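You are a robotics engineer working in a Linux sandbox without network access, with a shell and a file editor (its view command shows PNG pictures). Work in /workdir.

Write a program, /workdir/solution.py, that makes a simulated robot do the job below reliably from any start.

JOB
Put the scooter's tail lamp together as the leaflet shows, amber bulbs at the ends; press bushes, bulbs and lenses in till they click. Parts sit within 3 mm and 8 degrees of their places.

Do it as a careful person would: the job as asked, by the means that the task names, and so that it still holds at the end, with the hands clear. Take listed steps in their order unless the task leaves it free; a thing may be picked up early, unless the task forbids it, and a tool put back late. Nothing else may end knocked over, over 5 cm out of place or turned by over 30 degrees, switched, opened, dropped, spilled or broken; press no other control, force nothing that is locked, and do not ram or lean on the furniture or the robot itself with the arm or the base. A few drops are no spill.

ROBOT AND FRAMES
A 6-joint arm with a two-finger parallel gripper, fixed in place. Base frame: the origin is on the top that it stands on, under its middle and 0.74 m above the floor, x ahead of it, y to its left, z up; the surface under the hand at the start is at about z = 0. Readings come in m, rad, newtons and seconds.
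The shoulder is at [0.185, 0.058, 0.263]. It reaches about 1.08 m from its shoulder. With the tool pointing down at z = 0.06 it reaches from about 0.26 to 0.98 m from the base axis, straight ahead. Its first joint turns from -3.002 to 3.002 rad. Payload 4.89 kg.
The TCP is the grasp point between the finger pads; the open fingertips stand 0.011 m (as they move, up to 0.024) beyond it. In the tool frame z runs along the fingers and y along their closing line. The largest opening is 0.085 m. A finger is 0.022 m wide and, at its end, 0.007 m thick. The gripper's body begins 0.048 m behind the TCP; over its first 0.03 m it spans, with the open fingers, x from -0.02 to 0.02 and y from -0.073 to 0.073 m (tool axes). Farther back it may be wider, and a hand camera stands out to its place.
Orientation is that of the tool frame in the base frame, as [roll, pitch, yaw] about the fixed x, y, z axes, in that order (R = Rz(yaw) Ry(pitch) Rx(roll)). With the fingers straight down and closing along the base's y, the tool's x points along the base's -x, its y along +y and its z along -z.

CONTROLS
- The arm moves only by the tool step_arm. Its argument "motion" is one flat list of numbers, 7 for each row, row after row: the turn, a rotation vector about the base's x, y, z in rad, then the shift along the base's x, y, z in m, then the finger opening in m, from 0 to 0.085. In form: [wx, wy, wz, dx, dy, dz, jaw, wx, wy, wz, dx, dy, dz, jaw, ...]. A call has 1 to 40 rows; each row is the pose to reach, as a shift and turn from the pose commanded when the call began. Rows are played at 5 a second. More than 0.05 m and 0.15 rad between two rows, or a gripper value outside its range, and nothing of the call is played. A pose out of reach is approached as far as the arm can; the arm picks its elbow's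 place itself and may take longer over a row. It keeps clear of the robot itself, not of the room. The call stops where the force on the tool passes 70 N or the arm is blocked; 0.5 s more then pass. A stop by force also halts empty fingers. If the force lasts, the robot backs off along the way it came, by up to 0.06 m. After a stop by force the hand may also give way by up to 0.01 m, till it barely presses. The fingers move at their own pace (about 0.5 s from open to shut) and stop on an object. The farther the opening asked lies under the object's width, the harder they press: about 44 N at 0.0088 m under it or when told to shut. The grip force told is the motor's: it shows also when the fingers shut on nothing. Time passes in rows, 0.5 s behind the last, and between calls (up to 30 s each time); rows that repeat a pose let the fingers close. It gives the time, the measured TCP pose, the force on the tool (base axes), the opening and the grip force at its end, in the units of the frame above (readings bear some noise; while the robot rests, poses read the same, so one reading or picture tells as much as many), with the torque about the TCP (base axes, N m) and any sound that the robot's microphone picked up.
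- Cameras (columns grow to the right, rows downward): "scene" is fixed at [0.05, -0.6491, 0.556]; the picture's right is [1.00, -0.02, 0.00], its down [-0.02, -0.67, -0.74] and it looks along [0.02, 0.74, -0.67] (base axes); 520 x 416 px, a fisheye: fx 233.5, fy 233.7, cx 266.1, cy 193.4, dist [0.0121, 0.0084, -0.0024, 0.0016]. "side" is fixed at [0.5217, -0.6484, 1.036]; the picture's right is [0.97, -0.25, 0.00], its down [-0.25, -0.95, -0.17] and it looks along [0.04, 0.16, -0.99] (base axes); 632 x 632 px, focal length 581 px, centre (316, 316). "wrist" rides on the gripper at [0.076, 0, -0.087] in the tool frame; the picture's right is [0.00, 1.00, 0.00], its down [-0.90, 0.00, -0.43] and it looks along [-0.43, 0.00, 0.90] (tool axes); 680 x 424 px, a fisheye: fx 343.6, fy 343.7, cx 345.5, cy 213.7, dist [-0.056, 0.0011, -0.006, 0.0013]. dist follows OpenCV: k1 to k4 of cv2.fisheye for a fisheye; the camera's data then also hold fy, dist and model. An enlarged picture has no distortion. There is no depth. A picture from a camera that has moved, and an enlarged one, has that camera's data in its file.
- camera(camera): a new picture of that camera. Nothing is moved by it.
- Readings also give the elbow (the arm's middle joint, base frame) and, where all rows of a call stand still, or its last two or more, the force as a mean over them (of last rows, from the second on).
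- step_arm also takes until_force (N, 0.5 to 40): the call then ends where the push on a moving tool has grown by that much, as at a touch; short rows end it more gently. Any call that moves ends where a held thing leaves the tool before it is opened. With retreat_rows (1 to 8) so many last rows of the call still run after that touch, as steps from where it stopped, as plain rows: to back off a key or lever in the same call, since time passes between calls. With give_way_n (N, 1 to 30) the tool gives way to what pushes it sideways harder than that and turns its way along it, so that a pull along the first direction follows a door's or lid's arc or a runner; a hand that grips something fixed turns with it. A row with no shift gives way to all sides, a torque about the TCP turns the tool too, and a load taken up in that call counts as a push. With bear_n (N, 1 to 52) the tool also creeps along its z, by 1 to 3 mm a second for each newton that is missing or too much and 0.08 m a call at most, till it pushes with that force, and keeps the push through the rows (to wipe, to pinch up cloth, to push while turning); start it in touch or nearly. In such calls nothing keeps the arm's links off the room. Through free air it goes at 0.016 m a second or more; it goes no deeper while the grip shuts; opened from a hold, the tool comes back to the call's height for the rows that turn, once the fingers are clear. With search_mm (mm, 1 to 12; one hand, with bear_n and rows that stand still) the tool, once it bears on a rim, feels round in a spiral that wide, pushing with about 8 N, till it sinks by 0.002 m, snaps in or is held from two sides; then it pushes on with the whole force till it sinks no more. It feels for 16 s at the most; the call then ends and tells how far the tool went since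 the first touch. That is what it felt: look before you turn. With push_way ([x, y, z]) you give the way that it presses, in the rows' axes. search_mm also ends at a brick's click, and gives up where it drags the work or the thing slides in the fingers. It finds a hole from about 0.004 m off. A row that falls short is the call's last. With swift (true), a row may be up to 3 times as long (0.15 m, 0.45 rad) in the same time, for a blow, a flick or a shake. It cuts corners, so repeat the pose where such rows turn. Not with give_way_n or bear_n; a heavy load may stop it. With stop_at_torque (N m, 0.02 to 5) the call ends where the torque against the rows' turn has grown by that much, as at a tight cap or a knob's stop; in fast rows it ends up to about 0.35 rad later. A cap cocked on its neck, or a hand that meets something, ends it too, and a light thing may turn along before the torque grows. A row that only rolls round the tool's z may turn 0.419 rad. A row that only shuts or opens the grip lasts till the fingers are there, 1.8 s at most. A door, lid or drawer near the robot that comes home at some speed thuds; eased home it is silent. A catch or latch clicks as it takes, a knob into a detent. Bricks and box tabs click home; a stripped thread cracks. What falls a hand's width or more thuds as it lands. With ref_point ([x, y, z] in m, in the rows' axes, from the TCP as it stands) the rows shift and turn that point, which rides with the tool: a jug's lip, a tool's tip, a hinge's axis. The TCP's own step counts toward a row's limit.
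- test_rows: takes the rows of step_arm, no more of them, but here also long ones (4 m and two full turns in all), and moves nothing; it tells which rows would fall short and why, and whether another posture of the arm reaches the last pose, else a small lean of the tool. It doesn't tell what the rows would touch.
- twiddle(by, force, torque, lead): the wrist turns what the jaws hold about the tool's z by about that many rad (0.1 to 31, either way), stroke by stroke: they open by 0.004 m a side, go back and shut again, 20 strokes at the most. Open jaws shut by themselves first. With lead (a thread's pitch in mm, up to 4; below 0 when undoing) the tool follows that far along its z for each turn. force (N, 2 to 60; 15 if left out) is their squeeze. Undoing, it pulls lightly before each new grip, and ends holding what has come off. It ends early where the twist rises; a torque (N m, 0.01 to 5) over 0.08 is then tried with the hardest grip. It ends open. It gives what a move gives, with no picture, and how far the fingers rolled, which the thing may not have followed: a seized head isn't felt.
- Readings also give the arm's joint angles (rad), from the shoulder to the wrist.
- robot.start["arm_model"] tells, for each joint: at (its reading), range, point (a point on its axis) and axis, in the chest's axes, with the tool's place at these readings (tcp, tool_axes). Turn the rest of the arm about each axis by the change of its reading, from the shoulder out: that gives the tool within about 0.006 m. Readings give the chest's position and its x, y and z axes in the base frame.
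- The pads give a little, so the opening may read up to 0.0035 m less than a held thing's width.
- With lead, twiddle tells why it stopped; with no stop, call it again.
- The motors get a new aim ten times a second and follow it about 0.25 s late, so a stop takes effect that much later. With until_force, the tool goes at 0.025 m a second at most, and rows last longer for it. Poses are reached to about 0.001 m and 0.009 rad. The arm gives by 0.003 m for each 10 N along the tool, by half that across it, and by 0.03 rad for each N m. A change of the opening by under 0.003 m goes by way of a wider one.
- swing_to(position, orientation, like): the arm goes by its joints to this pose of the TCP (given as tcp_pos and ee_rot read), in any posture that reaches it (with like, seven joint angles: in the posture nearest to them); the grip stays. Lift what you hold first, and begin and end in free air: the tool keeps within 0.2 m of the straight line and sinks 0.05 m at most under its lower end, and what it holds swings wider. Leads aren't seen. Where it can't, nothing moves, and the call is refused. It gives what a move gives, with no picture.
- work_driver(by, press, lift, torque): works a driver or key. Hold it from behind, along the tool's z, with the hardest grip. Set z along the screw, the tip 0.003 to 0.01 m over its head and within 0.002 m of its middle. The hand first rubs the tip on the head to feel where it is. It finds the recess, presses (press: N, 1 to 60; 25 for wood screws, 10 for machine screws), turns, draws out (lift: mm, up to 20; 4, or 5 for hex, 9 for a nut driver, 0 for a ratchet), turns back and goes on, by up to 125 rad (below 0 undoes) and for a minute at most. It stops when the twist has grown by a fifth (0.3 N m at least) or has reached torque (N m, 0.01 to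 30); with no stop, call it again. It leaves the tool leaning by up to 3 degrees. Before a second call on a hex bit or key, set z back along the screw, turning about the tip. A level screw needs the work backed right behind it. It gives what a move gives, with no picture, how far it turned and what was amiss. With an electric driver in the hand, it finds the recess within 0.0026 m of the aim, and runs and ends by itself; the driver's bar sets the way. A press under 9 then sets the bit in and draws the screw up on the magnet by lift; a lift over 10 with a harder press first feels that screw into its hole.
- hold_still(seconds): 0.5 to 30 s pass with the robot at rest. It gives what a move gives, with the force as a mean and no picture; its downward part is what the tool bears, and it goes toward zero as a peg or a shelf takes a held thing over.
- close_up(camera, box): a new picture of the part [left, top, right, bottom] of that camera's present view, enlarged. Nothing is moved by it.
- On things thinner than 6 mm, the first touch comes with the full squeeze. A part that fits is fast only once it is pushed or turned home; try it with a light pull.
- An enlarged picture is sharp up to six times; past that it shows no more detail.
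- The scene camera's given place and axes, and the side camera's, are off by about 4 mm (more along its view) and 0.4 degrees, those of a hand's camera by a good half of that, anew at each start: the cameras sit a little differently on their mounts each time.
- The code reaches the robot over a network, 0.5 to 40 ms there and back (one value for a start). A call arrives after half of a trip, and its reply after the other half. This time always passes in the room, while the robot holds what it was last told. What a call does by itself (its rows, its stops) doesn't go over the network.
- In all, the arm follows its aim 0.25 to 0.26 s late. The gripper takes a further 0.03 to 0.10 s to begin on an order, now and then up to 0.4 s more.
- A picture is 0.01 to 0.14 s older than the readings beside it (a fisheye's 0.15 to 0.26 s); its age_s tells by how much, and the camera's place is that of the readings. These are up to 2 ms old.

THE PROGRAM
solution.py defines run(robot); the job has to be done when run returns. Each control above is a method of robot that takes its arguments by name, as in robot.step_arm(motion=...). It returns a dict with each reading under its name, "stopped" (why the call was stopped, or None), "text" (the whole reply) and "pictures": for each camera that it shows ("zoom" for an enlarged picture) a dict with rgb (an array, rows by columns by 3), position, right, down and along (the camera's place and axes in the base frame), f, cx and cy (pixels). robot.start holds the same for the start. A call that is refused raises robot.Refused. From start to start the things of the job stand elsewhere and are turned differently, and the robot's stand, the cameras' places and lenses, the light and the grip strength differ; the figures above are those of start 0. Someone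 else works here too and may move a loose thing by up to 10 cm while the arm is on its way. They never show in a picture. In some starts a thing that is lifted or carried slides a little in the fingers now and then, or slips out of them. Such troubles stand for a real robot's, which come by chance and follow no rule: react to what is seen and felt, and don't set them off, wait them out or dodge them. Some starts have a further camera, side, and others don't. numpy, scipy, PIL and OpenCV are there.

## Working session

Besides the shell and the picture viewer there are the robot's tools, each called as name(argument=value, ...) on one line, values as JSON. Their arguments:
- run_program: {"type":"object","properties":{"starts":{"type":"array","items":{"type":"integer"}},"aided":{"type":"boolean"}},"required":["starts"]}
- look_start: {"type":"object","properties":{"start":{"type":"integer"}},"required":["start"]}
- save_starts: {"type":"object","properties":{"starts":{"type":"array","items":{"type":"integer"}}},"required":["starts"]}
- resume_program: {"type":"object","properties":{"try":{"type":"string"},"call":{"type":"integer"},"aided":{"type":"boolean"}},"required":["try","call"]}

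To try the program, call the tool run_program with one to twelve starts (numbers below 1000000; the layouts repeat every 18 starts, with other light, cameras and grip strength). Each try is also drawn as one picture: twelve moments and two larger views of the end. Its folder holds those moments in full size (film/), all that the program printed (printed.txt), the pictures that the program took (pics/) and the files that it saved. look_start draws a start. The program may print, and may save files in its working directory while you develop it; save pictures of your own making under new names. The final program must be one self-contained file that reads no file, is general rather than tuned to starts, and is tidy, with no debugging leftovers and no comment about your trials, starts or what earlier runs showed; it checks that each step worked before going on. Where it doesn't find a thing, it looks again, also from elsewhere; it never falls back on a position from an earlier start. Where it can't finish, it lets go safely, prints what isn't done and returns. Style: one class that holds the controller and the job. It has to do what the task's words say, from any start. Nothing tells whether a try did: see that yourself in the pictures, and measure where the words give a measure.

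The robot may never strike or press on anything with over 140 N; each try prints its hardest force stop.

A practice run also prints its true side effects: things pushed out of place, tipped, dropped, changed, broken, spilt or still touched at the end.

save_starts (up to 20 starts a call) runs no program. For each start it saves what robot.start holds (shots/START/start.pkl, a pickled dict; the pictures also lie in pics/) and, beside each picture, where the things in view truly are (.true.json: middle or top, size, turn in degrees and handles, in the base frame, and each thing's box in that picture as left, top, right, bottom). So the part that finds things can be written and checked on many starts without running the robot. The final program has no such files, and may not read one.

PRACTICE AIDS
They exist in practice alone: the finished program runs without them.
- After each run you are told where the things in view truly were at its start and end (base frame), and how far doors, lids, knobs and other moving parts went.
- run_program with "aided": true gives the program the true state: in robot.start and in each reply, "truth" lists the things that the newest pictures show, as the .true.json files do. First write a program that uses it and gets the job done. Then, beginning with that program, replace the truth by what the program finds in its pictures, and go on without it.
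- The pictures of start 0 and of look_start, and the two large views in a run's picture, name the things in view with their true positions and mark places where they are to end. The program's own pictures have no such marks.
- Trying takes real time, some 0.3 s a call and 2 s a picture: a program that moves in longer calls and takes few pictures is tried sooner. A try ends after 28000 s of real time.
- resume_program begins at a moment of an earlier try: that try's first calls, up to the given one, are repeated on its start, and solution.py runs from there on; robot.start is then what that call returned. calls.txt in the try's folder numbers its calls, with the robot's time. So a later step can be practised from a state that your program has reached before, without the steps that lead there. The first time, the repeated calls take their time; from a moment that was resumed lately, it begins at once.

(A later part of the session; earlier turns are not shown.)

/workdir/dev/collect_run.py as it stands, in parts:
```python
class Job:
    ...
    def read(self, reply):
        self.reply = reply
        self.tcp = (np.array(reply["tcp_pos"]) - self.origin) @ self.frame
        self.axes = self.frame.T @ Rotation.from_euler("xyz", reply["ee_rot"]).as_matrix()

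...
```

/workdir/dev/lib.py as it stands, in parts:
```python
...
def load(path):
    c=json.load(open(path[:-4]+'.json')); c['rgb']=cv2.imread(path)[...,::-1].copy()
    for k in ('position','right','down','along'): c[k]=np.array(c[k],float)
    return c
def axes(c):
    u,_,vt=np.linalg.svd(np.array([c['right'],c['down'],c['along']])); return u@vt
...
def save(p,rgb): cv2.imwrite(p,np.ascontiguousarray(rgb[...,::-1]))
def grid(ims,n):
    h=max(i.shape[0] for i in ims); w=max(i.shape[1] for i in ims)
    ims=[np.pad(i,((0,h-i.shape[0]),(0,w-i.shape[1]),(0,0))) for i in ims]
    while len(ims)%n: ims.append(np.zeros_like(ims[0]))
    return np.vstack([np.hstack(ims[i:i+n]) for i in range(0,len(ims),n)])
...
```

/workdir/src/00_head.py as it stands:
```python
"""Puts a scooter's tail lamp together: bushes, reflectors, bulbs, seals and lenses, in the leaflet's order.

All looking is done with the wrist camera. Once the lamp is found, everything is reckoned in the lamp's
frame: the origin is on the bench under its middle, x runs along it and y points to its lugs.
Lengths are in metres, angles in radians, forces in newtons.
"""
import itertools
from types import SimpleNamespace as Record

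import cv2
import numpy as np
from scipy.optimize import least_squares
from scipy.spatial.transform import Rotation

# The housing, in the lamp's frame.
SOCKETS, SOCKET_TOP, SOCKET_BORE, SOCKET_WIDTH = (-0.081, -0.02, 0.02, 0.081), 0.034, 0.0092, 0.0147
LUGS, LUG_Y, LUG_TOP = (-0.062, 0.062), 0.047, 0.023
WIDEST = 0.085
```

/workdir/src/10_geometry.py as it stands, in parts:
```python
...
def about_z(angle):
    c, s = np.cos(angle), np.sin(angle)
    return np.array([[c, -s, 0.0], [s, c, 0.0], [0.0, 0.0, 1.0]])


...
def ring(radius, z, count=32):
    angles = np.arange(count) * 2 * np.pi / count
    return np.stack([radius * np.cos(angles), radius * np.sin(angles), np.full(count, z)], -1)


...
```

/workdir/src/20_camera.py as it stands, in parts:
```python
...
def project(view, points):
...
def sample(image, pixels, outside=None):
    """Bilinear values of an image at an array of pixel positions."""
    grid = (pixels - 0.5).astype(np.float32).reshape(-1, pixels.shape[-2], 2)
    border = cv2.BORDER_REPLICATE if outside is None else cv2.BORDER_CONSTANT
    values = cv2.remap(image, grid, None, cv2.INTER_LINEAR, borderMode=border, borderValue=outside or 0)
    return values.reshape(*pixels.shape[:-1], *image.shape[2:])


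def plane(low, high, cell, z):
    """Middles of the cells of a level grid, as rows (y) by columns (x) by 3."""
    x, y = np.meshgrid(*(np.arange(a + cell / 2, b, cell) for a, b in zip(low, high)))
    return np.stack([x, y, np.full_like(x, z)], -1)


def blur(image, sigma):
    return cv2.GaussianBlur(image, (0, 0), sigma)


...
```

run_program(starts=[18,20,22,24], aided=true)

```text
start 18: the program ran to its end; ended at 109 s after 104 calls; force stops 0; side effects: none; picture: runs/014_start18/film.png
truly, at the start (base frame, m): square reflector middle [0.46, -0.466, 0.012], turned -14.0 degrees; square grey seal middle [0.505, -0.057, 0.011], turned -14.0 degrees; long reflector middle [0.393, -0.214, 0.012], turned -109.0 degrees; long grey seal middle [0.68, -0.22, 0.011], turned -36.0 degrees; square reflector middle [0.351, -0.344, 0.012], turned 4.0 degrees; square grey seal middle [0.554, -0.139, 0.011], turned -43.0 degrees; amber lens middle [0.683, -0.668, 0.014], turned -165.0 degrees; amber flasher bulb middle [0.496, -0.203, 0.017], turned -151.0 degrees; red lens middle [0.739, -0.507, 0.014], turned -34.0 degrees; clear stop bulb middle [0.625, -0.426, 0.017], turned -146.0 degrees; clear stop bulb middle [0.443, -0.293, 0.017], turned -49.0 degrees; amber lens middle [0.562, -0.583, 0.014], turned -76.0 degrees; amber flasher bulb middle [0.542, -0.429, 0.023], turned -50.0 degrees; blue mounting bush middle [0.805, -0.318, 0.009], turned 121.0 degrees; blue mounting bush middle [0.822, -0.498, 0.009], turned -174.0 degrees; bulb holder block middle [0.526, -0.41, 0.009], turned -50.0 degrees
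truly, at the end (base frame, m): square reflector middle [0.46, -0.466, 0.012], turned -14.0 degrees; square grey seal middle [0.505, -0.057, 0.011], turned -14.0 degrees; long reflector middle [0.393, -0.214, 0.012], turned -109.0 degrees; long grey seal middle [0.68, -0.22, 0.011], turned -36.0 degrees; square reflector middle [0.351, -0.344, 0.012], turned 4.0 degrees; square grey seal middle [0.554, -0.139, 0.011], turned -43.0 degrees; amber lens middle [0.683, -0.668, 0.014], turned -165.0 degrees; amber flasher bulb middle [0.496, -0.203, 0.017], turned -151.0 degrees; red lens middle [0.739, -0.507, 0.014], turned -34.0 degrees; clear stop bulb middle [0.625, -0.426, 0.017], turned -146.0 degrees; clear stop bulb middle [0.443, -0.293, 0.017], turned -49.0 degrees; amber lens middle [0.562, -0.583, 0.014], turned -76.0 degrees; amber flasher bulb middle [0.542, -0.429, 0.023], turned -50.0 degrees; blue mounting bush middle [0.805, -0.318, 0.009], turned 121.0 degrees; blue mounting bush middle [0.822, -0.498, 0.009], turned -174.0 degrees; seal rest middle [0.68, -0.22, 0.005], turned -36.0 degrees
namespace(foot=array([5.99e-02, 1.00e-04, 2.63e-01]), stretch=np.float64(0.8171088746879698), offset=np.float64(0.13399842), wrist=np.float64(0.09997663999999999), hand=np.float64(0.24201996))
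-0.7999999999999999 [(np.float32(0.1350346), array([ 0.60975936, -0.33768146,  0.        ]), np.float64(-0.7853981633974301)), (np.float32(0.061241075), array([ 0.58950936, -0.37443146,  0.        ]), np.float64(2.356194490192363))]
-0.3999999999999999 [(np.float32(0.13432598), array([ 0.61308965, -0.33602192,  0.        ]), np.float64(-0.7853981633974295))]
LAMP [ 0.6137 -0.3334  0.0007] -44.98 [ 1.7  -1.86 -4.48  2.28  3.32 -0.85] 0.5005061096114808 6

start 20: the program ran to its end; ended at 118 s after 106 calls; force stops 0; side effects: none; picture: runs/014_start20/film.png
truly, at the start (base frame, m): square reflector middle [0.469, -0.273, 0.012], turned 45.0 degrees; square grey seal middle [0.544, -0.074, 0.011], turned -63.0 degrees; long reflector middle [0.389, -0.46, 0.012], turned -133.0 degrees; long grey seal middle [0.751, -0.229, 0.011], turned -46.0 degrees; square reflector middle [0.369, -0.25, 0.012], turned 135.0 degrees; square grey seal middle [0.626, -0.149, 0.011], turned -16.0 degrees; amber lens middle [0.511, -0.476, 0.014], turned 59.0 degrees; amber flasher bulb middle [0.66, -0.418, 0.023], turned -48.0 degrees; red lens middle [0.896, -0.502, 0.014], turned -45.0 degrees; clear stop bulb middle [0.735, -0.555, 0.017], turned 151.0 degrees; clear stop bulb middle [0.558, -0.371, 0.017], turned 75.0 degrees; amber lens middle [0.737, -0.639, 0.014], turned 128.0 degrees; amber flasher bulb middle [0.694, -0.455, 0.023], turned -48.0 degrees; blue mounting bush middle [0.806, -0.519, 0.009], turned -119.0 degrees; blue mounting bush middle [0.986, -0.443, 0.009], turned -66.0 degrees
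truly, at the end (base frame, m): square reflector middle [0.469, -0.273, 0.012], turned 45.0 degrees; square grey seal middle [0.544, -0.074, 0.011], turned -63.0 degrees; long reflector middle [0.389, -0.46, 0.012], turned -133.0 degrees; long grey seal middle [0.751, -0.229, 0.011], turned -46.0 degrees; square reflector middle [0.369, -0.25, 0.012], turned 135.0 degrees; square grey seal middle [0.626, -0.149, 0.011], turned -16.0 degrees; amber lens middle [0.511, -0.476, 0.014], turned 59.0 degrees; amber flasher bulb middle [0.66, -0.418, 0.023], turned -48.0 degrees; red lens middle [0.896, -0.502, 0.014], turned -45.0 degrees; clear stop bulb middle [0.735, -0.555, 0.017], turned 151.0 degrees; clear stop bulb middle [0.558, -0.371, 0.017], turned 75.0 degrees; amber lens middle [0.737, -0.639, 0.014], turned 128.0 degrees; amber flasher bulb middle [0.694, -0.455, 0.023], turned -48.0 degrees; blue mounting bush middle [0.806, -0.519, 0.009], turned -119.0 degrees; blue mounting bush middle [0.986, -0.443, 0.009], turned -66.0 degrees; red pole washer middle [0.355, -0.11, 0.019], turned -45.0 degrees
namespace(foot=array([ 6.000e-02, -1.000e-04,  2.631e-01]), stretch=np.float64(0.8170539614225883), offset=np.float64(0.13405336), wrist=np.float64(0.09999791999999998), hand=np.float64(0.24201008999999998))
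-0.7999999999999999 []
-0.3999999999999999 [(np.float32(0.15558292), array([ 0.67993965, -0.33022192,  0.        ]), np.float64(2.349483181561041))]
-1.2 [(np.float32(0.13334309), array([ 0.67828254, -0.33492541,  0.        ]), np.float64(-0.778775743654799))]
SHORT None [-0.0039558  -0.00062607 -0.00371413]
LAMP [ 6.840e-01 -3.339e-01 -2.000e-04] -45.1 [-0.95 -1.24 -2.36  0.8  -1.91 -0.1 ] 0.4914528529335065 6
SHORT None [-0.00027958  0.00520398 -0.0009    ]
SHORT None [ 0.0013344  -0.0013977   0.00493491]
SHORT None [ 5.30460439e-03 -7.68877246e-04 -6.50943146e-05]

start 22: the program ran to its end; ended at 105 s after 102 calls; force stops 0; side effects: none; picture: runs/014_start22/film.png
truly, at the start (base frame, m): square reflector middle [0.452, -0.371, 0.012], turned -29.0 degrees; square grey seal middle [0.518, -0.106, 0.011], turned -76.0 degrees; long reflector middle [0.424, -0.239, 0.012], turned 95.0 degrees; long grey seal middle [0.699, -0.254, 0.011], turned -42.0 degrees; square reflector middle [0.634, 0.029, 0.012], turned 77.0 degrees; square grey seal middle [0.633, -0.183, 0.011], turned -47.0 degrees; amber lens middle [0.693, -0.542, 0.014], turned 53.0 degrees; amber flasher bulb middle [0.583, -0.417, 0.023], turned -50.0 degrees; red lens middle [0.813, -0.484, 0.014], turned -139.0 degrees; clear stop bulb middle [0.452, -0.553, 0.017], turned 58.0 degrees; clear stop bulb middle [0.506, -0.478, 0.017], turned -141.0 degrees; amber lens middle [0.756, -0.634, 0.014], turned -66.0 degrees; amber flasher bulb middle [0.548, -0.46, 0.017], turned -130.0 degrees; blue mounting bush middle [0.758, -0.317, 0.009], turned 41.0 degrees; blue mounting bush middle [0.81, -0.321, 0.009], turned 137.0 degrees; black pickup middle [0.437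, -0.015, 0.014], turned -37.0 degrees
truly, at the end (base frame, m): square reflector middle [0.452, -0.371, 0.012], turned -29.0 degrees; square grey seal middle [0.518, -0.106, 0.011], turned -76.0 degrees; long reflector middle [0.424, -0.239, 0.012], turned 95.0 degrees; long grey seal middle [0.699, -0.254, 0.011], turned -42.0 degrees; square reflector middle [0.634, 0.029, 0.012], turned 77.0 degrees; square grey seal middle [0.633, -0.183, 0.011], turned -47.0 degrees; amber lens middle [0.693, -0.542, 0.014], turned 53.0 degrees; amber flasher bulb middle [0.583, -0.417, 0.023], turned -50.0 degrees; red lens middle [0.813, -0.484, 0.014], turned -139.0 degrees; clear stop bulb middle [0.452, -0.553, 0.017], turned 58.0 degrees; clear stop bulb middle [0.506, -0.478, 0.017], turned -141.0 degrees; amber lens middle [0.756, -0.634, 0.014], turned -66.0 degrees; amber flasher bulb middle [0.548, -0.46, 0.017], turned -130.0 degrees; blue mounting bush middle [0.758, -0.317, 0.009], turned 41.0 degrees; blue mounting bush middle [0.81, -0.321, 0.009], turned 137.0 degrees; bulb holder block middle [0.599, -0.436, 0.009], turned -50.0 degrees
namespace(foot=array([0.06  , 0.    , 0.2631]), stretch=np.float64(0.8170549597650518), offset=np.float64(0.13401115), wrist=np.float64(0.10000234999999999), hand=np.float64(0.24209474))
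2.220446049250313e-16 [(np.float32(0.13553187), array([ 0.64725, -0.371  ,  0.     ]), np.float64(-0.7919340180433795))]
0.40000000000000013 []
-0.3999999999999999 [(np.float32(0.15402633), array([ 0.64543965, -0.37137192,  0.        ]), np.float64(-0.7853981633974298))]
LAMP [ 6.493e-01 -3.688e-01 -3.000e-04] -45.07 [ 2.63 -3.26  1.74 -1.96  1.03 -0.59] 0.4910053849644188 6
no look [-0.29245387  0.27009806  0.01230195]

start 24: the program ran to its end; ended at 108 s after 106 calls; force stops 0; side effects: none; picture: runs/014_start24/film.png
truly, at the start (base frame, m): square reflector middle [0.421, -0.477, 0.012], turned -53.0 degrees; square grey seal middle [0.5, -0.066, 0.011], turned -35.0 degrees; long reflector middle [0.407, -0.216, 0.012], turned -150.0 degrees; long grey seal middle [0.67, -0.206, 0.011], turned -45.0 degrees; square reflector middle [0.37, -0.388, 0.012], turned -137.0 degrees; square grey seal middle [0.56, -0.146, 0.011], turned -48.0 degrees; amber lens middle [0.776, -0.47, 0.014], turned -171.0 degrees; amber flasher bulb middle [0.458, -0.435, 0.017], turned -141.0 degrees; red lens middle [0.607, -0.623, 0.014], turned -138.0 degrees; clear stop bulb middle [0.558, -0.489, 0.017], turned -112.0 degrees; clear stop bulb middle [0.497, -0.197, 0.017], turned -59.0 degrees; amber lens middle [0.894, -0.485, 0.014], turned 63.0 degrees; amber flasher bulb middle [0.518, -0.47, 0.017], turned -26.0 degrees; blue mounting bush middle [0.59, -0.523, 0.009], turned 115.0 degrees; blue mounting bush middle [0.733, -0.289, 0.009], turned 113.0 degrees; seal rest middle [0.56, -0.146, 0.005], turned -48.0 degrees
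truly, at the end (base frame, m): square reflector middle [0.421, -0.477, 0.012], turned -53.0 degrees; square grey seal middle [0.5, -0.066, 0.011], turned -35.0 degrees; long reflector middle [0.407, -0.216, 0.012], turned -150.0 degrees; long grey seal middle [0.67, -0.206, 0.011], turned -45.0 degrees; square reflector middle [0.37, -0.388, 0.012], turned -137.0 degrees; square grey seal middle [0.56, -0.146, 0.011], turned -48.0 degrees; amber lens middle [0.776, -0.47, 0.014], turned -171.0 degrees; amber flasher bulb middle [0.458, -0.435, 0.017], turned -141.0 degrees; red lens middle [0.607, -0.623, 0.014], turned -138.0 degrees; clear stop bulb middle [0.558, -0.489, 0.017], turned -112.0 degrees; clear stop bulb middle [0.497, -0.197, 0.017], turned -59.0 degrees; amber lens middle [0.894, -0.485, 0.014], turned 63.0 degrees; amber flasher bulb middle [0.518, -0.47, 0.017], turned -26.0 degrees; blue mounting bush middle [0.59, -0.523, 0.009], turned 115.0 degrees; blue mounting bush middle [0.733, -0.289, 0.009], turned 113.0 degrees; seal rest middle [0.67, -0.206, 0.005], turned -45.0 degrees
namespace(foot=array([0.0599, 0.    , 0.2628]), stretch=np.float64(0.8171021725846439), offset=np.float64(0.13395764), wrist=np.float64(0.10003847000000002), hand=np.float64(0.24206553))
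-0.3999999999999999 [(np.float32(0.17013256), array([ 0.61158965, -0.32937192,  0.        ]), np.float64(-0.7920205831400979))]
2.220446049250313e-16 []
-0.7999999999999999 [(np.float32(0.16461618), array([ 0.61200936, -0.33178146,  0.        ]), np.float64(-0.7787757436547624))]
SHORT None [-0.00068165 -0.00449968  0.00224282]
LAMP [ 6.142e-01 -3.337e-01  1.000e-04] -44.9 [-1.75  0.84  0.62  3.09  0.48 -2.1 ] 0.4957146650774594 6
```

```bash
cd /workdir; cat > dev/data.py <<'E'
import sys,glob,pickle,json; sys.path.insert(0,'dev')
from lib import save,grid
import numpy as np,cv2
def source(*names):
    g={}
    exec(compile(''.join(open(f'src/{n}').read() for n in names),'src','exec'),g); return g
def load_run(path,G,recal=None):
    """views in the lamp frame, with tag and truth"""
    L=pickle.load(open(path+'/log.pkl','rb'))
    F=sorted((f for f in glob.glob(path+'/pics/*.png') if '/000_' not in f),key=lambda f:int(f.split('/')[-1].split('_')[0]))
    middle,yaw,err=recal or (L['middle'],L['yaw'],L['error']); R=G['about_z'](yaw); V=[]
    for f,e in zip(F,L['log']):
        p=e['picture']; u,_,vt=np.linalg.svd(np.array([p['right'],p['down'],p['along']]))
        v=G['Record'](rgb=cv2.imread(f)[...,::-1].astype(np.float32),position=(p['position']-middle)@R,axes=u@vt@R,f=np.array([p['f'],p.get('fy',p['f'])]),centre=np.array([p['cx'],p['cy']]),dist=p.get('dist'))
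        v=G['remounted'](v,err); v.tag=e['tag']; v.file=f
        v.tcp=(np.array(e['tcp'])-middle)@R; v.tool=R.T@G['Rotation'].from_euler('xyz',e['rot']).as_matrix(); v.opening=e['jaw']
        v.truth=[dict(t,p=(np.array(t['centre'])-middle)@R,a=np.radians(t.get('yaw',0))-yaw) for t in e['truth'] or []]
        V.append(v)
    return V,L
E
python3 - <<'E'
import sys; sys.path.insert(0,'dev')
from data import *
G=source('00_head.py','10_geometry.py','20_camera.py','30_lamp.py')
ims={}
for r in ['013_start23','013_start45','014_start18','014_start20','014_start22','014_start24']:
    V,L=load_run('runs/'+r,G)
    for v in V:
        if v.tag.startswith('near') and ('bu' in v.tag):
            ts=[t for t in v.truth if t['name']==v.tag[5:]]
            if not ts: continue
            t=min(ts,key=lambda t:np.linalg.norm(G['project'](v,t['p'])-340)); u=G['project'](v,t['p']).astype(int)
            c=cv2.getRectSubPix(v.rgb,(130,130),(float(u[0]),float(u[1])))
            ims.setdefault(v.tag,[]).append(cv2.resize(c,(160,160),interpolation=cv2.INTER_CUBIC).clip(0,255).astype(np.uint8))
A=[]
for k in ims:
    A+=(ims[k]+[np.zeros((160,160,3),np.uint8)]*12)[:12]
save('tmp/a.png',grid(A,12))
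E
```

```text
(no output)
```

View /workdir/tmp/a.png

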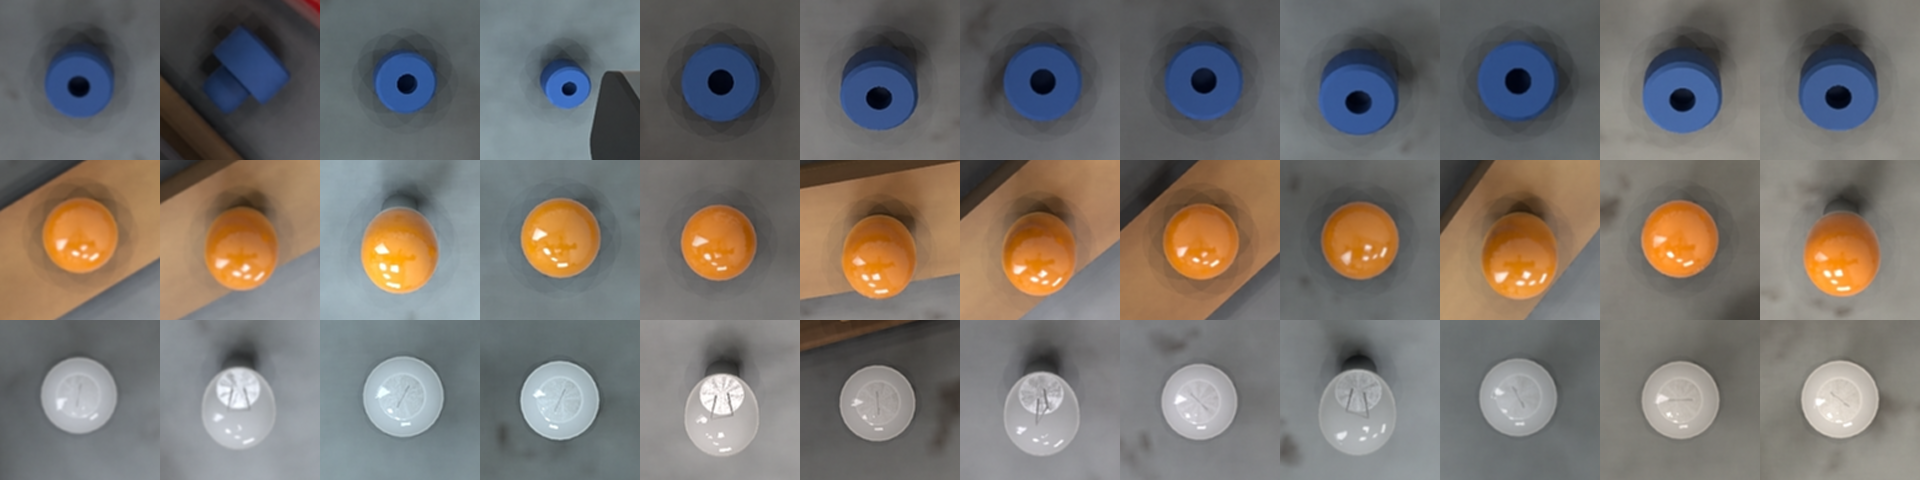

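```bash
cd /workdir; cat > dev/t1.py <<'E'
import sys; sys.path.insert(0,'dev')
from data import *
G=source('00_head.py','10_geometry.py','20_camera.py','30_lamp.py'); globals().update(G)
def bench_colour(v):
    px=v.rgb[::4,::4].reshape(-1,3); l=np.log(px+1); m=l.mean(1)
    ok=(abs(l-m[:,None]).max(1)<.2)&(px.mean(1)>60)&(px.mean(1)<215)
    return np.median(px[ok],0)
out=[]
for r in sys.argv[1:]:
    V,L=load_run('runs/'+r,G)
    for v in V:
        if v.tag=='survey':
            c=bench_colour(v); print(c.round(),end=' ')
            l=np.log((v.rgb+5)/(c+5))
            im=np.clip(128+np.stack([(l[...,0]-l[...,2])*600,l.mean(-1)*150,(l[...,1]-(l[...,0]+l[...,2])/2)*600],-1),0,255)
            out.append(cv2.resize(v.rgb,(210,210),interpolation=cv2.INTER_AREA).astype(np.uint8)); 
            out.append(cv2.cvtColor(cv2.resize(im[...,0],(210,210),interpolation=cv2.INTER_AREA).astype(np.uint8),cv2.COLOR_GRAY2RGB))
    print()
o=[]
for i in range(0,len(out),18): o+=out[i:i+18:2]+out[i+1:i+18:2]
save('tmp/a.png',grid(o,9))
E
python3 dev/t1.py 013_start45 014_start18 014_start22
```

```text
[141. 156. 161.] [150. 166. 171.] [140. 155. 161.] [137. 154. 160.] [116. 130. 134.] [126. 140. 144.] [126. 139. 142.] [123. 137. 140.] [126. 138. 139.] 
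[131. 127. 123.] [134. 130. 125.] [134. 132. 129.] [128. 127. 125.] [130. 127. 125.] [133. 129. 126.] [149. 138. 125.] [136. 133. 131.] [133. 129. 124.] 
[143. 146. 146.] [137. 140. 139.] [134. 137. 136.] [132. 137. 139.] [120. 125. 126.] [125. 129. 128.] [135. 131. 127.] [138. 141. 140.] [138. 142. 140.] 
```

View /workdir/tmp/a.png

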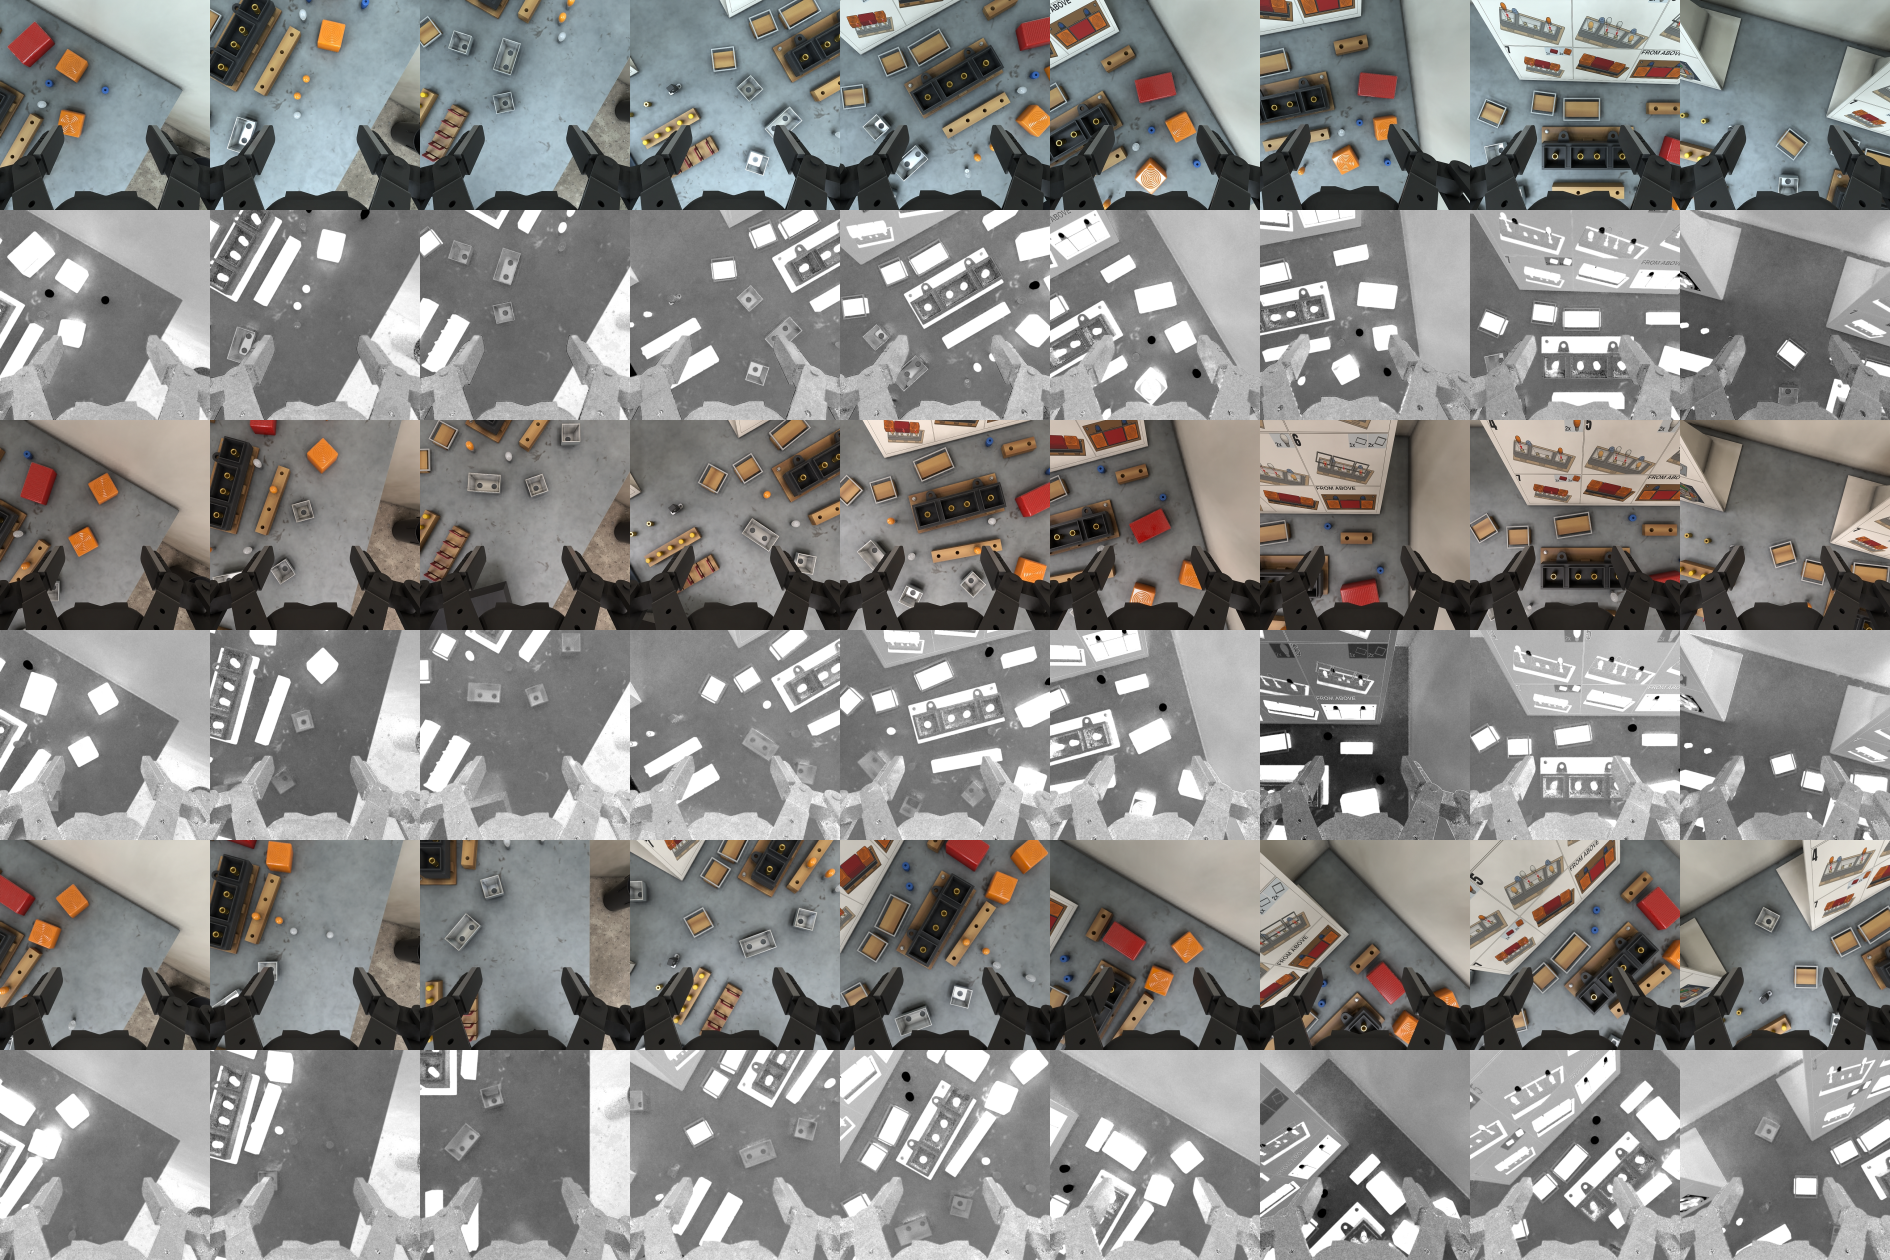

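```bash
cd /workdir; python3 - <<'E'
import sys; sys.path.insert(0,'dev')
from data import *
G=source('00_head.py','10_geometry.py','20_camera.py','30_lamp.py')
ims={}
for r in ['014_start18','014_start20','014_start22','014_start24']:
    V,L=load_run('runs/'+r,G)
    for v in V:
        if v.tag.startswith('near') and ('bu' not in v.tag):
            ts=[t for t in v.truth if t['name']==v.tag[5:]]
            if not ts: continue
            t=min(ts,key=lambda t:np.linalg.norm(G['project'](v,t['p'])-340)); u=G['project'](v,t['p']).astype(int)
            pitch=np.degrees(np.arccos(-v.axes[2,2]))
            c=cv2.getRectSubPix(v.rgb,(400,400),(float(u[0]),float(u[1])))
            ims.setdefault(v.tag.split()[-1],[]).append((-pitch,cv2.resize(c,(320,320),interpolation=cv2.INTER_AREA).clip(0,255).astype(np.uint8)))
A=[]
for k in ims:
    s=[i for _,i in sorted(ims[k],key=lambda a:a[0])]; A+=s[:4]+s[-2:]
save('tmp/a.png',grid(A,6))
E
```

```text
(no output)
```

View /workdir/tmp/a.png

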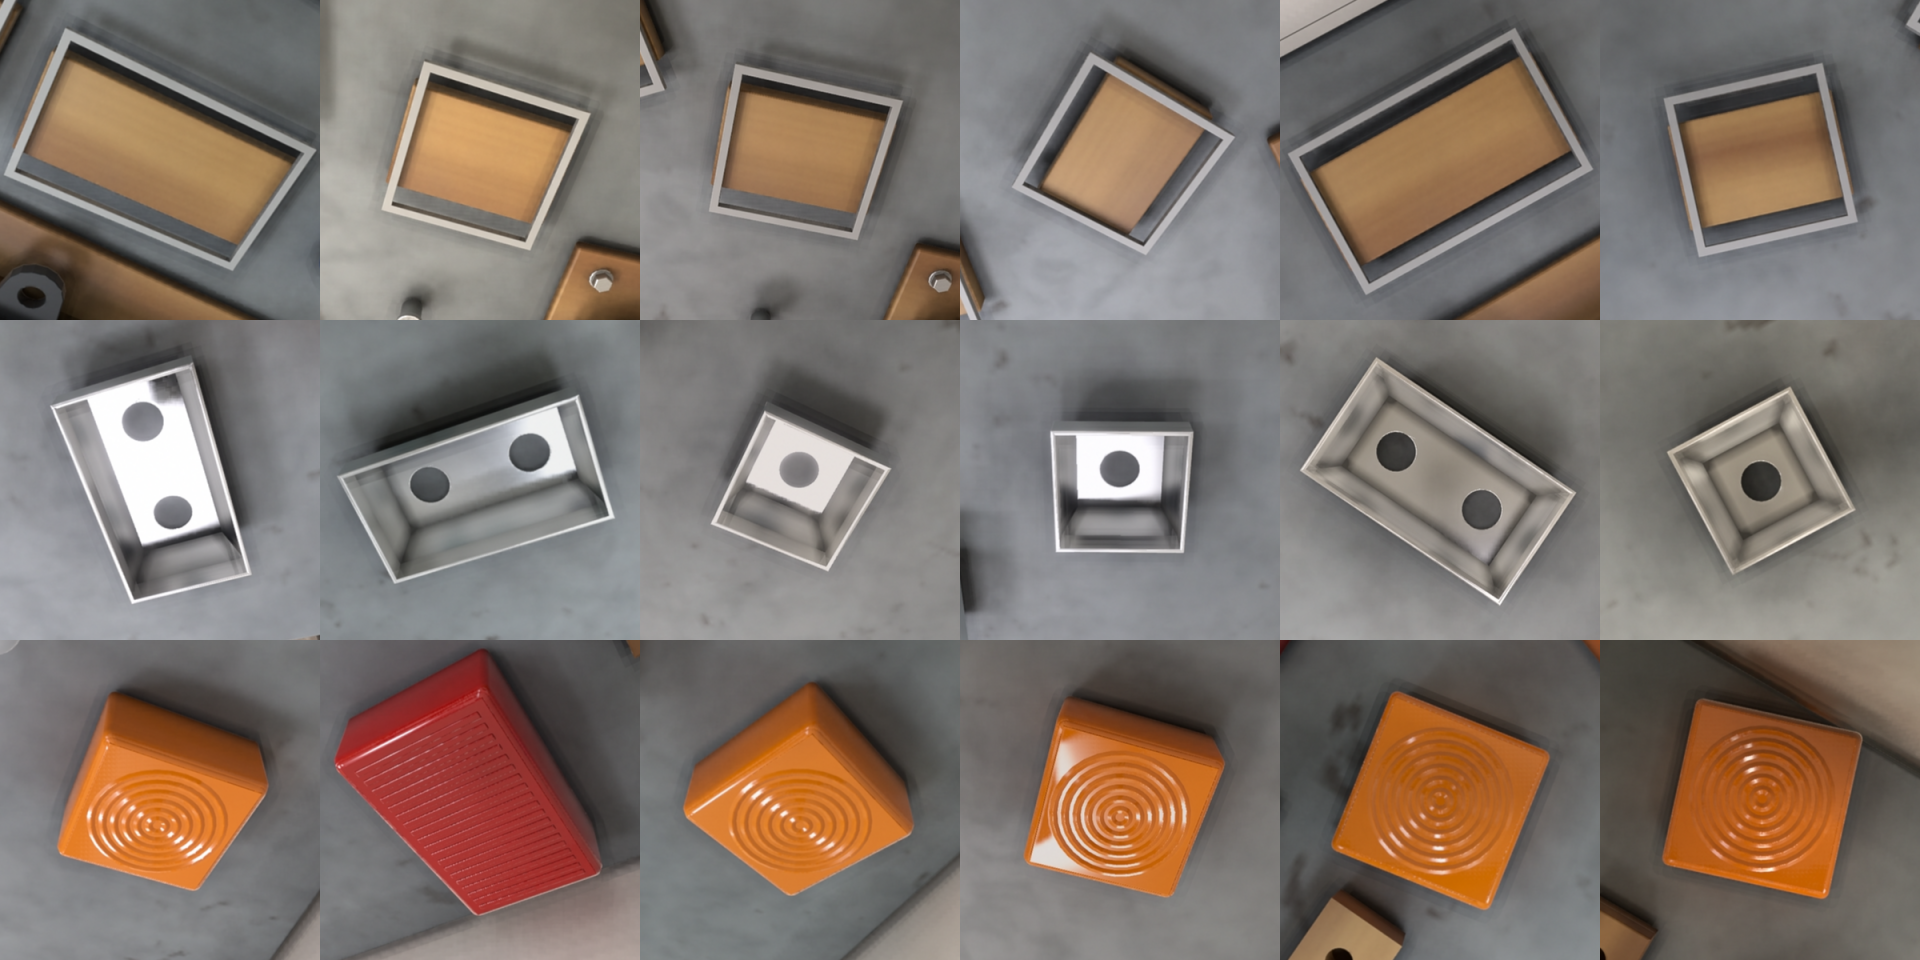

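```bash
cd /workdir; cat > dev/t2.py <<'E'
import sys; sys.path.insert(0,'dev')
from data import *
G=source('00_head.py','10_geometry.py','20_camera.py','30_lamp.py'); globals().update(G)
np.set_printoptions(precision=2,suppress=True,linewidth=200)
for r in sorted(glob.glob('runs/01[3-5]_*')):
    V,L=load_run(r,G); S={}
    g=plane((-.25,-.25),(.25,.15),.004,0); out=(abs(g[...,0])>.14)|(abs(g[...,1]-.01)>.07)
    v=V[[v.tag for v in V].index('cal')]
    px=sample(v.rgb,project(v,g),outside=0.0)[out]; px=px[px.mean(1)>50]; b=np.median(px,0)
    for v in V:
        if v.tag!='survey': continue
        l=np.log(blur(v.rgb,.7)+8)-np.log(b+8)
        def add(k,P):
            u=project(v,P); ok=(u>5).all(1)&(u[:,0]<675)&(u[:,1]<380)
            if ok.any():
                x=sample(l,u[ok][None])[0]; S.setdefault(k,[]).append(np.stack([x[:,0]-x[:,2],x[:,0]-x[:,1],x.mean(1)],1))
        for t in v.truth:
            n=t['name']; R=about_z(t['a'])
            if n in('amber lens','red lens'): add(n,t['p']+ring(.02,.01,12))
            elif 'bulb' in n and 'block' not in n: add(n,t['p']+ring(.005,.007,8))
            elif n=='blue mounting bush': add(n,t['p']+ring(.006,.007,8))
            elif 'block' in n: add('wood',t['p']+np.array([[x,0,.008] for x in(-.05,0,.05)])@R.T)
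            elif 'grey seal' in n: add('rest',t['p']+ring(.01,0,8)); add('seal',t['p']+np.array([[0,y,0] for y in (-.0278,.0278)])@R.T)
        add('plate',np.array([[x,.056,.006] for x in(-.09,-.03,0,.03,.09)]))
        add('wall',np.array([[.35,y,z] for y in np.arange(-.3,0,.03) for z in (.01,.04,.08)]))
        add('bench',np.array([[x,y,0] for x in np.arange(-.3,.33,.02) for y in (-.35,-.2)]))
    print(r,b)
    for k in sorted(S):
        x=np.concatenate(S[k]); print('  %-20s'%k,*np.percentile(x,[10,50,90],axis=0).T)
E
python3 dev/t2.py
```

```text
runs/013_start23 [122.15 116.89 110.69]
  amber flasher bulb   [0.99 1.24 1.41] [0.33 0.4  0.42] [0.02 0.07 0.23]
  amber lens           [1.2  1.33 1.49] [0.43 0.49 0.53] [-0.22 -0.01  0.14]
  bench                [-0.17 -0.16  0.94] [-0.09 -0.08  0.42] [-0.02  0.18  0.32]
  blue mounting bush   [-1.07 -1.02 -0.62] [-0.5  -0.46 -0.25] [-0.75 -0.34 -0.2 ]
  clear stop bulb      [-0.15 -0.14 -0.13] [-0.06 -0.06 -0.06] [0.47 0.54 0.6 ]
  plate                [-0.14  0.44  0.52] [-0.06  0.21  0.24] [-0.97 -0.26 -0.14]
  red lens             [0.97 1.02 1.14] [0.97 1.01 1.11] [-0.66 -0.44 -0.33]
  rest                 [0.44 0.52 0.55] [0.17 0.18 0.22] [0.03 0.14 0.23]
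  seal                 [-0.12 -0.12 -0.11] [-0.06 -0.05 -0.05] [0.11 0.37 0.47]
  wall                 [-0.04 -0.03  0.02] [-0.02 -0.01  0.03] [0.07 0.32 0.4 ]
  wood                 [0.49 0.52 0.55] [0.17 0.19 0.21] [0.04 0.14 0.16]
runs/013_start45 [113.25 123.3  121.81]
  amber flasher bulb   [0.75 1.28 1.55] [0.25 0.43 0.47] [0.03 0.18 0.42]
  amber lens           [1.12 1.42 1.61] [0.48 0.55 0.57] [-0.13 -0.02  0.14]
  bench                [-0.1  -0.08 -0.05] [-0.04 -0.03 -0.01] [0.05 0.24 0.37]
  blue mounting bush   [-1.   -0.96 -0.93] [-0.46 -0.43 -0.41] [-0.26 -0.14  0.03]
  clear stop bulb      [-0.07 -0.06 -0.05] [-0.01 -0.01 -0.  ] [0.43 0.56 0.63]
  plate                [-0.09  0.51  0.6 ] [-0.02  0.25  0.28] [-0.99 -0.23 -0.1 ]
  red lens             [0.97 1.07 1.23] [0.95 1.03 1.17] [-0.52 -0.37 -0.31]
  rest                 [0.5  0.6  0.63] [0.21 0.25 0.28] [-0.02  0.09  0.22]
  seal                 [-0.05 -0.03 -0.02] [-0.01  0.    0.01] [0.04 0.33 0.47]
  wall                 [0.03 0.05 0.06] [0.03 0.04 0.05] [0.17 0.44 0.49]
  wood                 [0.52 0.58 0.58] [0.21 0.22 0.22] [0.25 0.28 0.29]
runs/014_start18 [117.78 112.   105.27]
  amber flasher bulb   [0.79 1.3  1.61] [0.3  0.43 0.47] [-0.13  0.06  0.33]
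  amber lens           [1.19 1.45 1.56] [0.5  0.54 0.57] [-0.23 -0.1   0.01]
  bench                [-0.09 -0.08  0.39] [-0.04 -0.04  0.23] [-0.18  0.13  0.25]
  blue mounting bush   [-1.   -0.96 -0.9 ] [-0.46 -0.44 -0.39] [-0.39 -0.3  -0.2 ]
  clear stop bulb      [-0.07 -0.06 -0.04] [-0.02 -0.02 -0.01] [0.28 0.48 0.57]
  plate                [-0.02  0.55  0.62] [0.   0.26 0.29] [-1.02 -0.25 -0.16]
  red lens             [1.09 1.14 1.33] [1.03 1.09 1.26] [-0.64 -0.46 -0.29]
  rest                 [0.46 0.58 0.63] [0.2  0.22 0.26] [-0.    0.13  0.22]
  seal                 [-0.05 -0.04 -0.02] [-0.02 -0.01  0.  ] [0.06 0.26 0.43]
  wall                 [0.03 0.05 0.07] [0.02 0.03 0.05] [0.05 0.29 0.39]
  wood                 [0.58 0.59 0.6 ] [0.22 0.22 0.22] [0.06 0.08 0.1 ]
runs/014_start20 [124.17 122.13 119.68]
  amber flasher bulb   [1.1  1.31 1.77] [0.37 0.45 0.52] [-0.3  -0.04  0.18]
  amber lens           [1.21 1.47 1.58] [0.48 0.55 0.58] [-0.24 -0.12  0.07]
  bench                [-0.08 -0.06  1.13] [-0.03 -0.03  0.49] [-0.18  0.09  0.19]
  blue mounting bush   [-0.96 -0.94 -0.91] [-0.45 -0.42 -0.4 ] [-0.43 -0.32 -0.17]
  clear stop bulb      [-0.06 -0.05 -0.04] [-0.01 -0.01 -0.  ] [0.31 0.41 0.47]
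  plate                [-0.03  0.56  0.63] [-0.    0.27  0.29] [-1.09 -0.34 -0.24]
  red lens             [0.9  1.08 1.17] [0.88 1.03 1.11] [-0.53 -0.48 -0.34]
  rest                 [0.56 0.62 0.65] [0.22 0.24 0.28] [-0.1   0.02  0.1 ]
  seal                 [-0.03 -0.02 -0.01] [-0.01 -0.    0.01] [0.23 0.3  0.36]
  wall                 [0.05 0.06 0.07] [0.03 0.04 0.05] [0.1  0.34 0.45]
  wood                 [0.59 0.63 0.65] [0.23 0.25 0.27] [-0.1  -0.03  0.14]
runs/014_start22 [129.84 119.73 105.48]
  amber flasher bulb   [0.62 1.13 1.55] [0.24 0.37 0.43] [-0.27  0.03  0.31]
  amber lens           [1.11 1.28 1.41] [0.44 0.47 0.49] [-0.19 -0.12 -0.03]
  bench                [-0.25 -0.24 -0.23] [-0.12 -0.12 -0.11] [0.05 0.16 0.23]
  blue mounting bush   [-1.16 -1.14 -1.11] [-0.54 -0.53 -0.51] [-0.37 -0.3  -0.16]
  clear stop bulb      [-0.23 -0.22 -0.22] [-0.1  -0.09 -0.09] [0.44 0.46 0.54]
  plate                [-0.18  0.38  0.44] [-0.09  0.18  0.2 ] [-1.13 -0.35 -0.19]
  red lens             [0.87 0.93 1.  ] [0.9  0.97 1.04] [-0.58 -0.44 -0.36]
  rest                 [0.39 0.43 0.47] [0.14 0.16 0.19] [-0.09  0.02  0.14]
  seal                 [-0.2  -0.2  -0.18] [-0.09 -0.08 -0.08] [0.08 0.28 0.41]
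  wall                 [-0.12 -0.11 -0.09] [-0.05 -0.04 -0.03] [0.13 0.35 0.44]
  wood                 [0.38 0.41 0.45] [0.14 0.14 0.16] [0.03 0.1  0.14]
runs/014_start24 [128.7  122.6  109.99]
  amber flasher bulb   [0.82 1.23 1.55] [0.31 0.4  0.46] [-0.05  0.09  0.27]
  amber lens           [1.32 1.44 1.63] [0.55 0.57 0.59] [-0.4  -0.21 -0.09]
  bench                [-0.1  -0.08 -0.  ] [-0.04 -0.03  0.01] [-0.19  0.14  0.27]
  blue mounting bush   [-1.   -0.96 -0.86] [-0.45 -0.43 -0.36] [-0.27 -0.18 -0.12]
  clear stop bulb      [-0.08 -0.07 -0.07] [-0.02 -0.01 -0.01] [0.41 0.46 0.52]
  plate                [-0.    0.53  0.61] [0.02 0.26 0.29] [-1.04 -0.32 -0.24]
  red lens             [1.1  1.21 1.35] [1.09 1.17 1.31] [-0.54 -0.44 -0.27]
  rest                 [0.46 0.59 0.64] [0.2  0.23 0.27] [-0.05  0.08  0.29]
  seal                 [-0.06 -0.05 -0.04] [-0.01 -0.01 -0.  ] [0.2  0.35 0.5 ]
  wall                 [0.03 0.04 0.05] [0.03 0.03 0.04] [0.12 0.33 0.4 ]
  wood                 [0.58 0.59 0.59] [0.22 0.22 0.23] [0.1  0.12 0.17]
```

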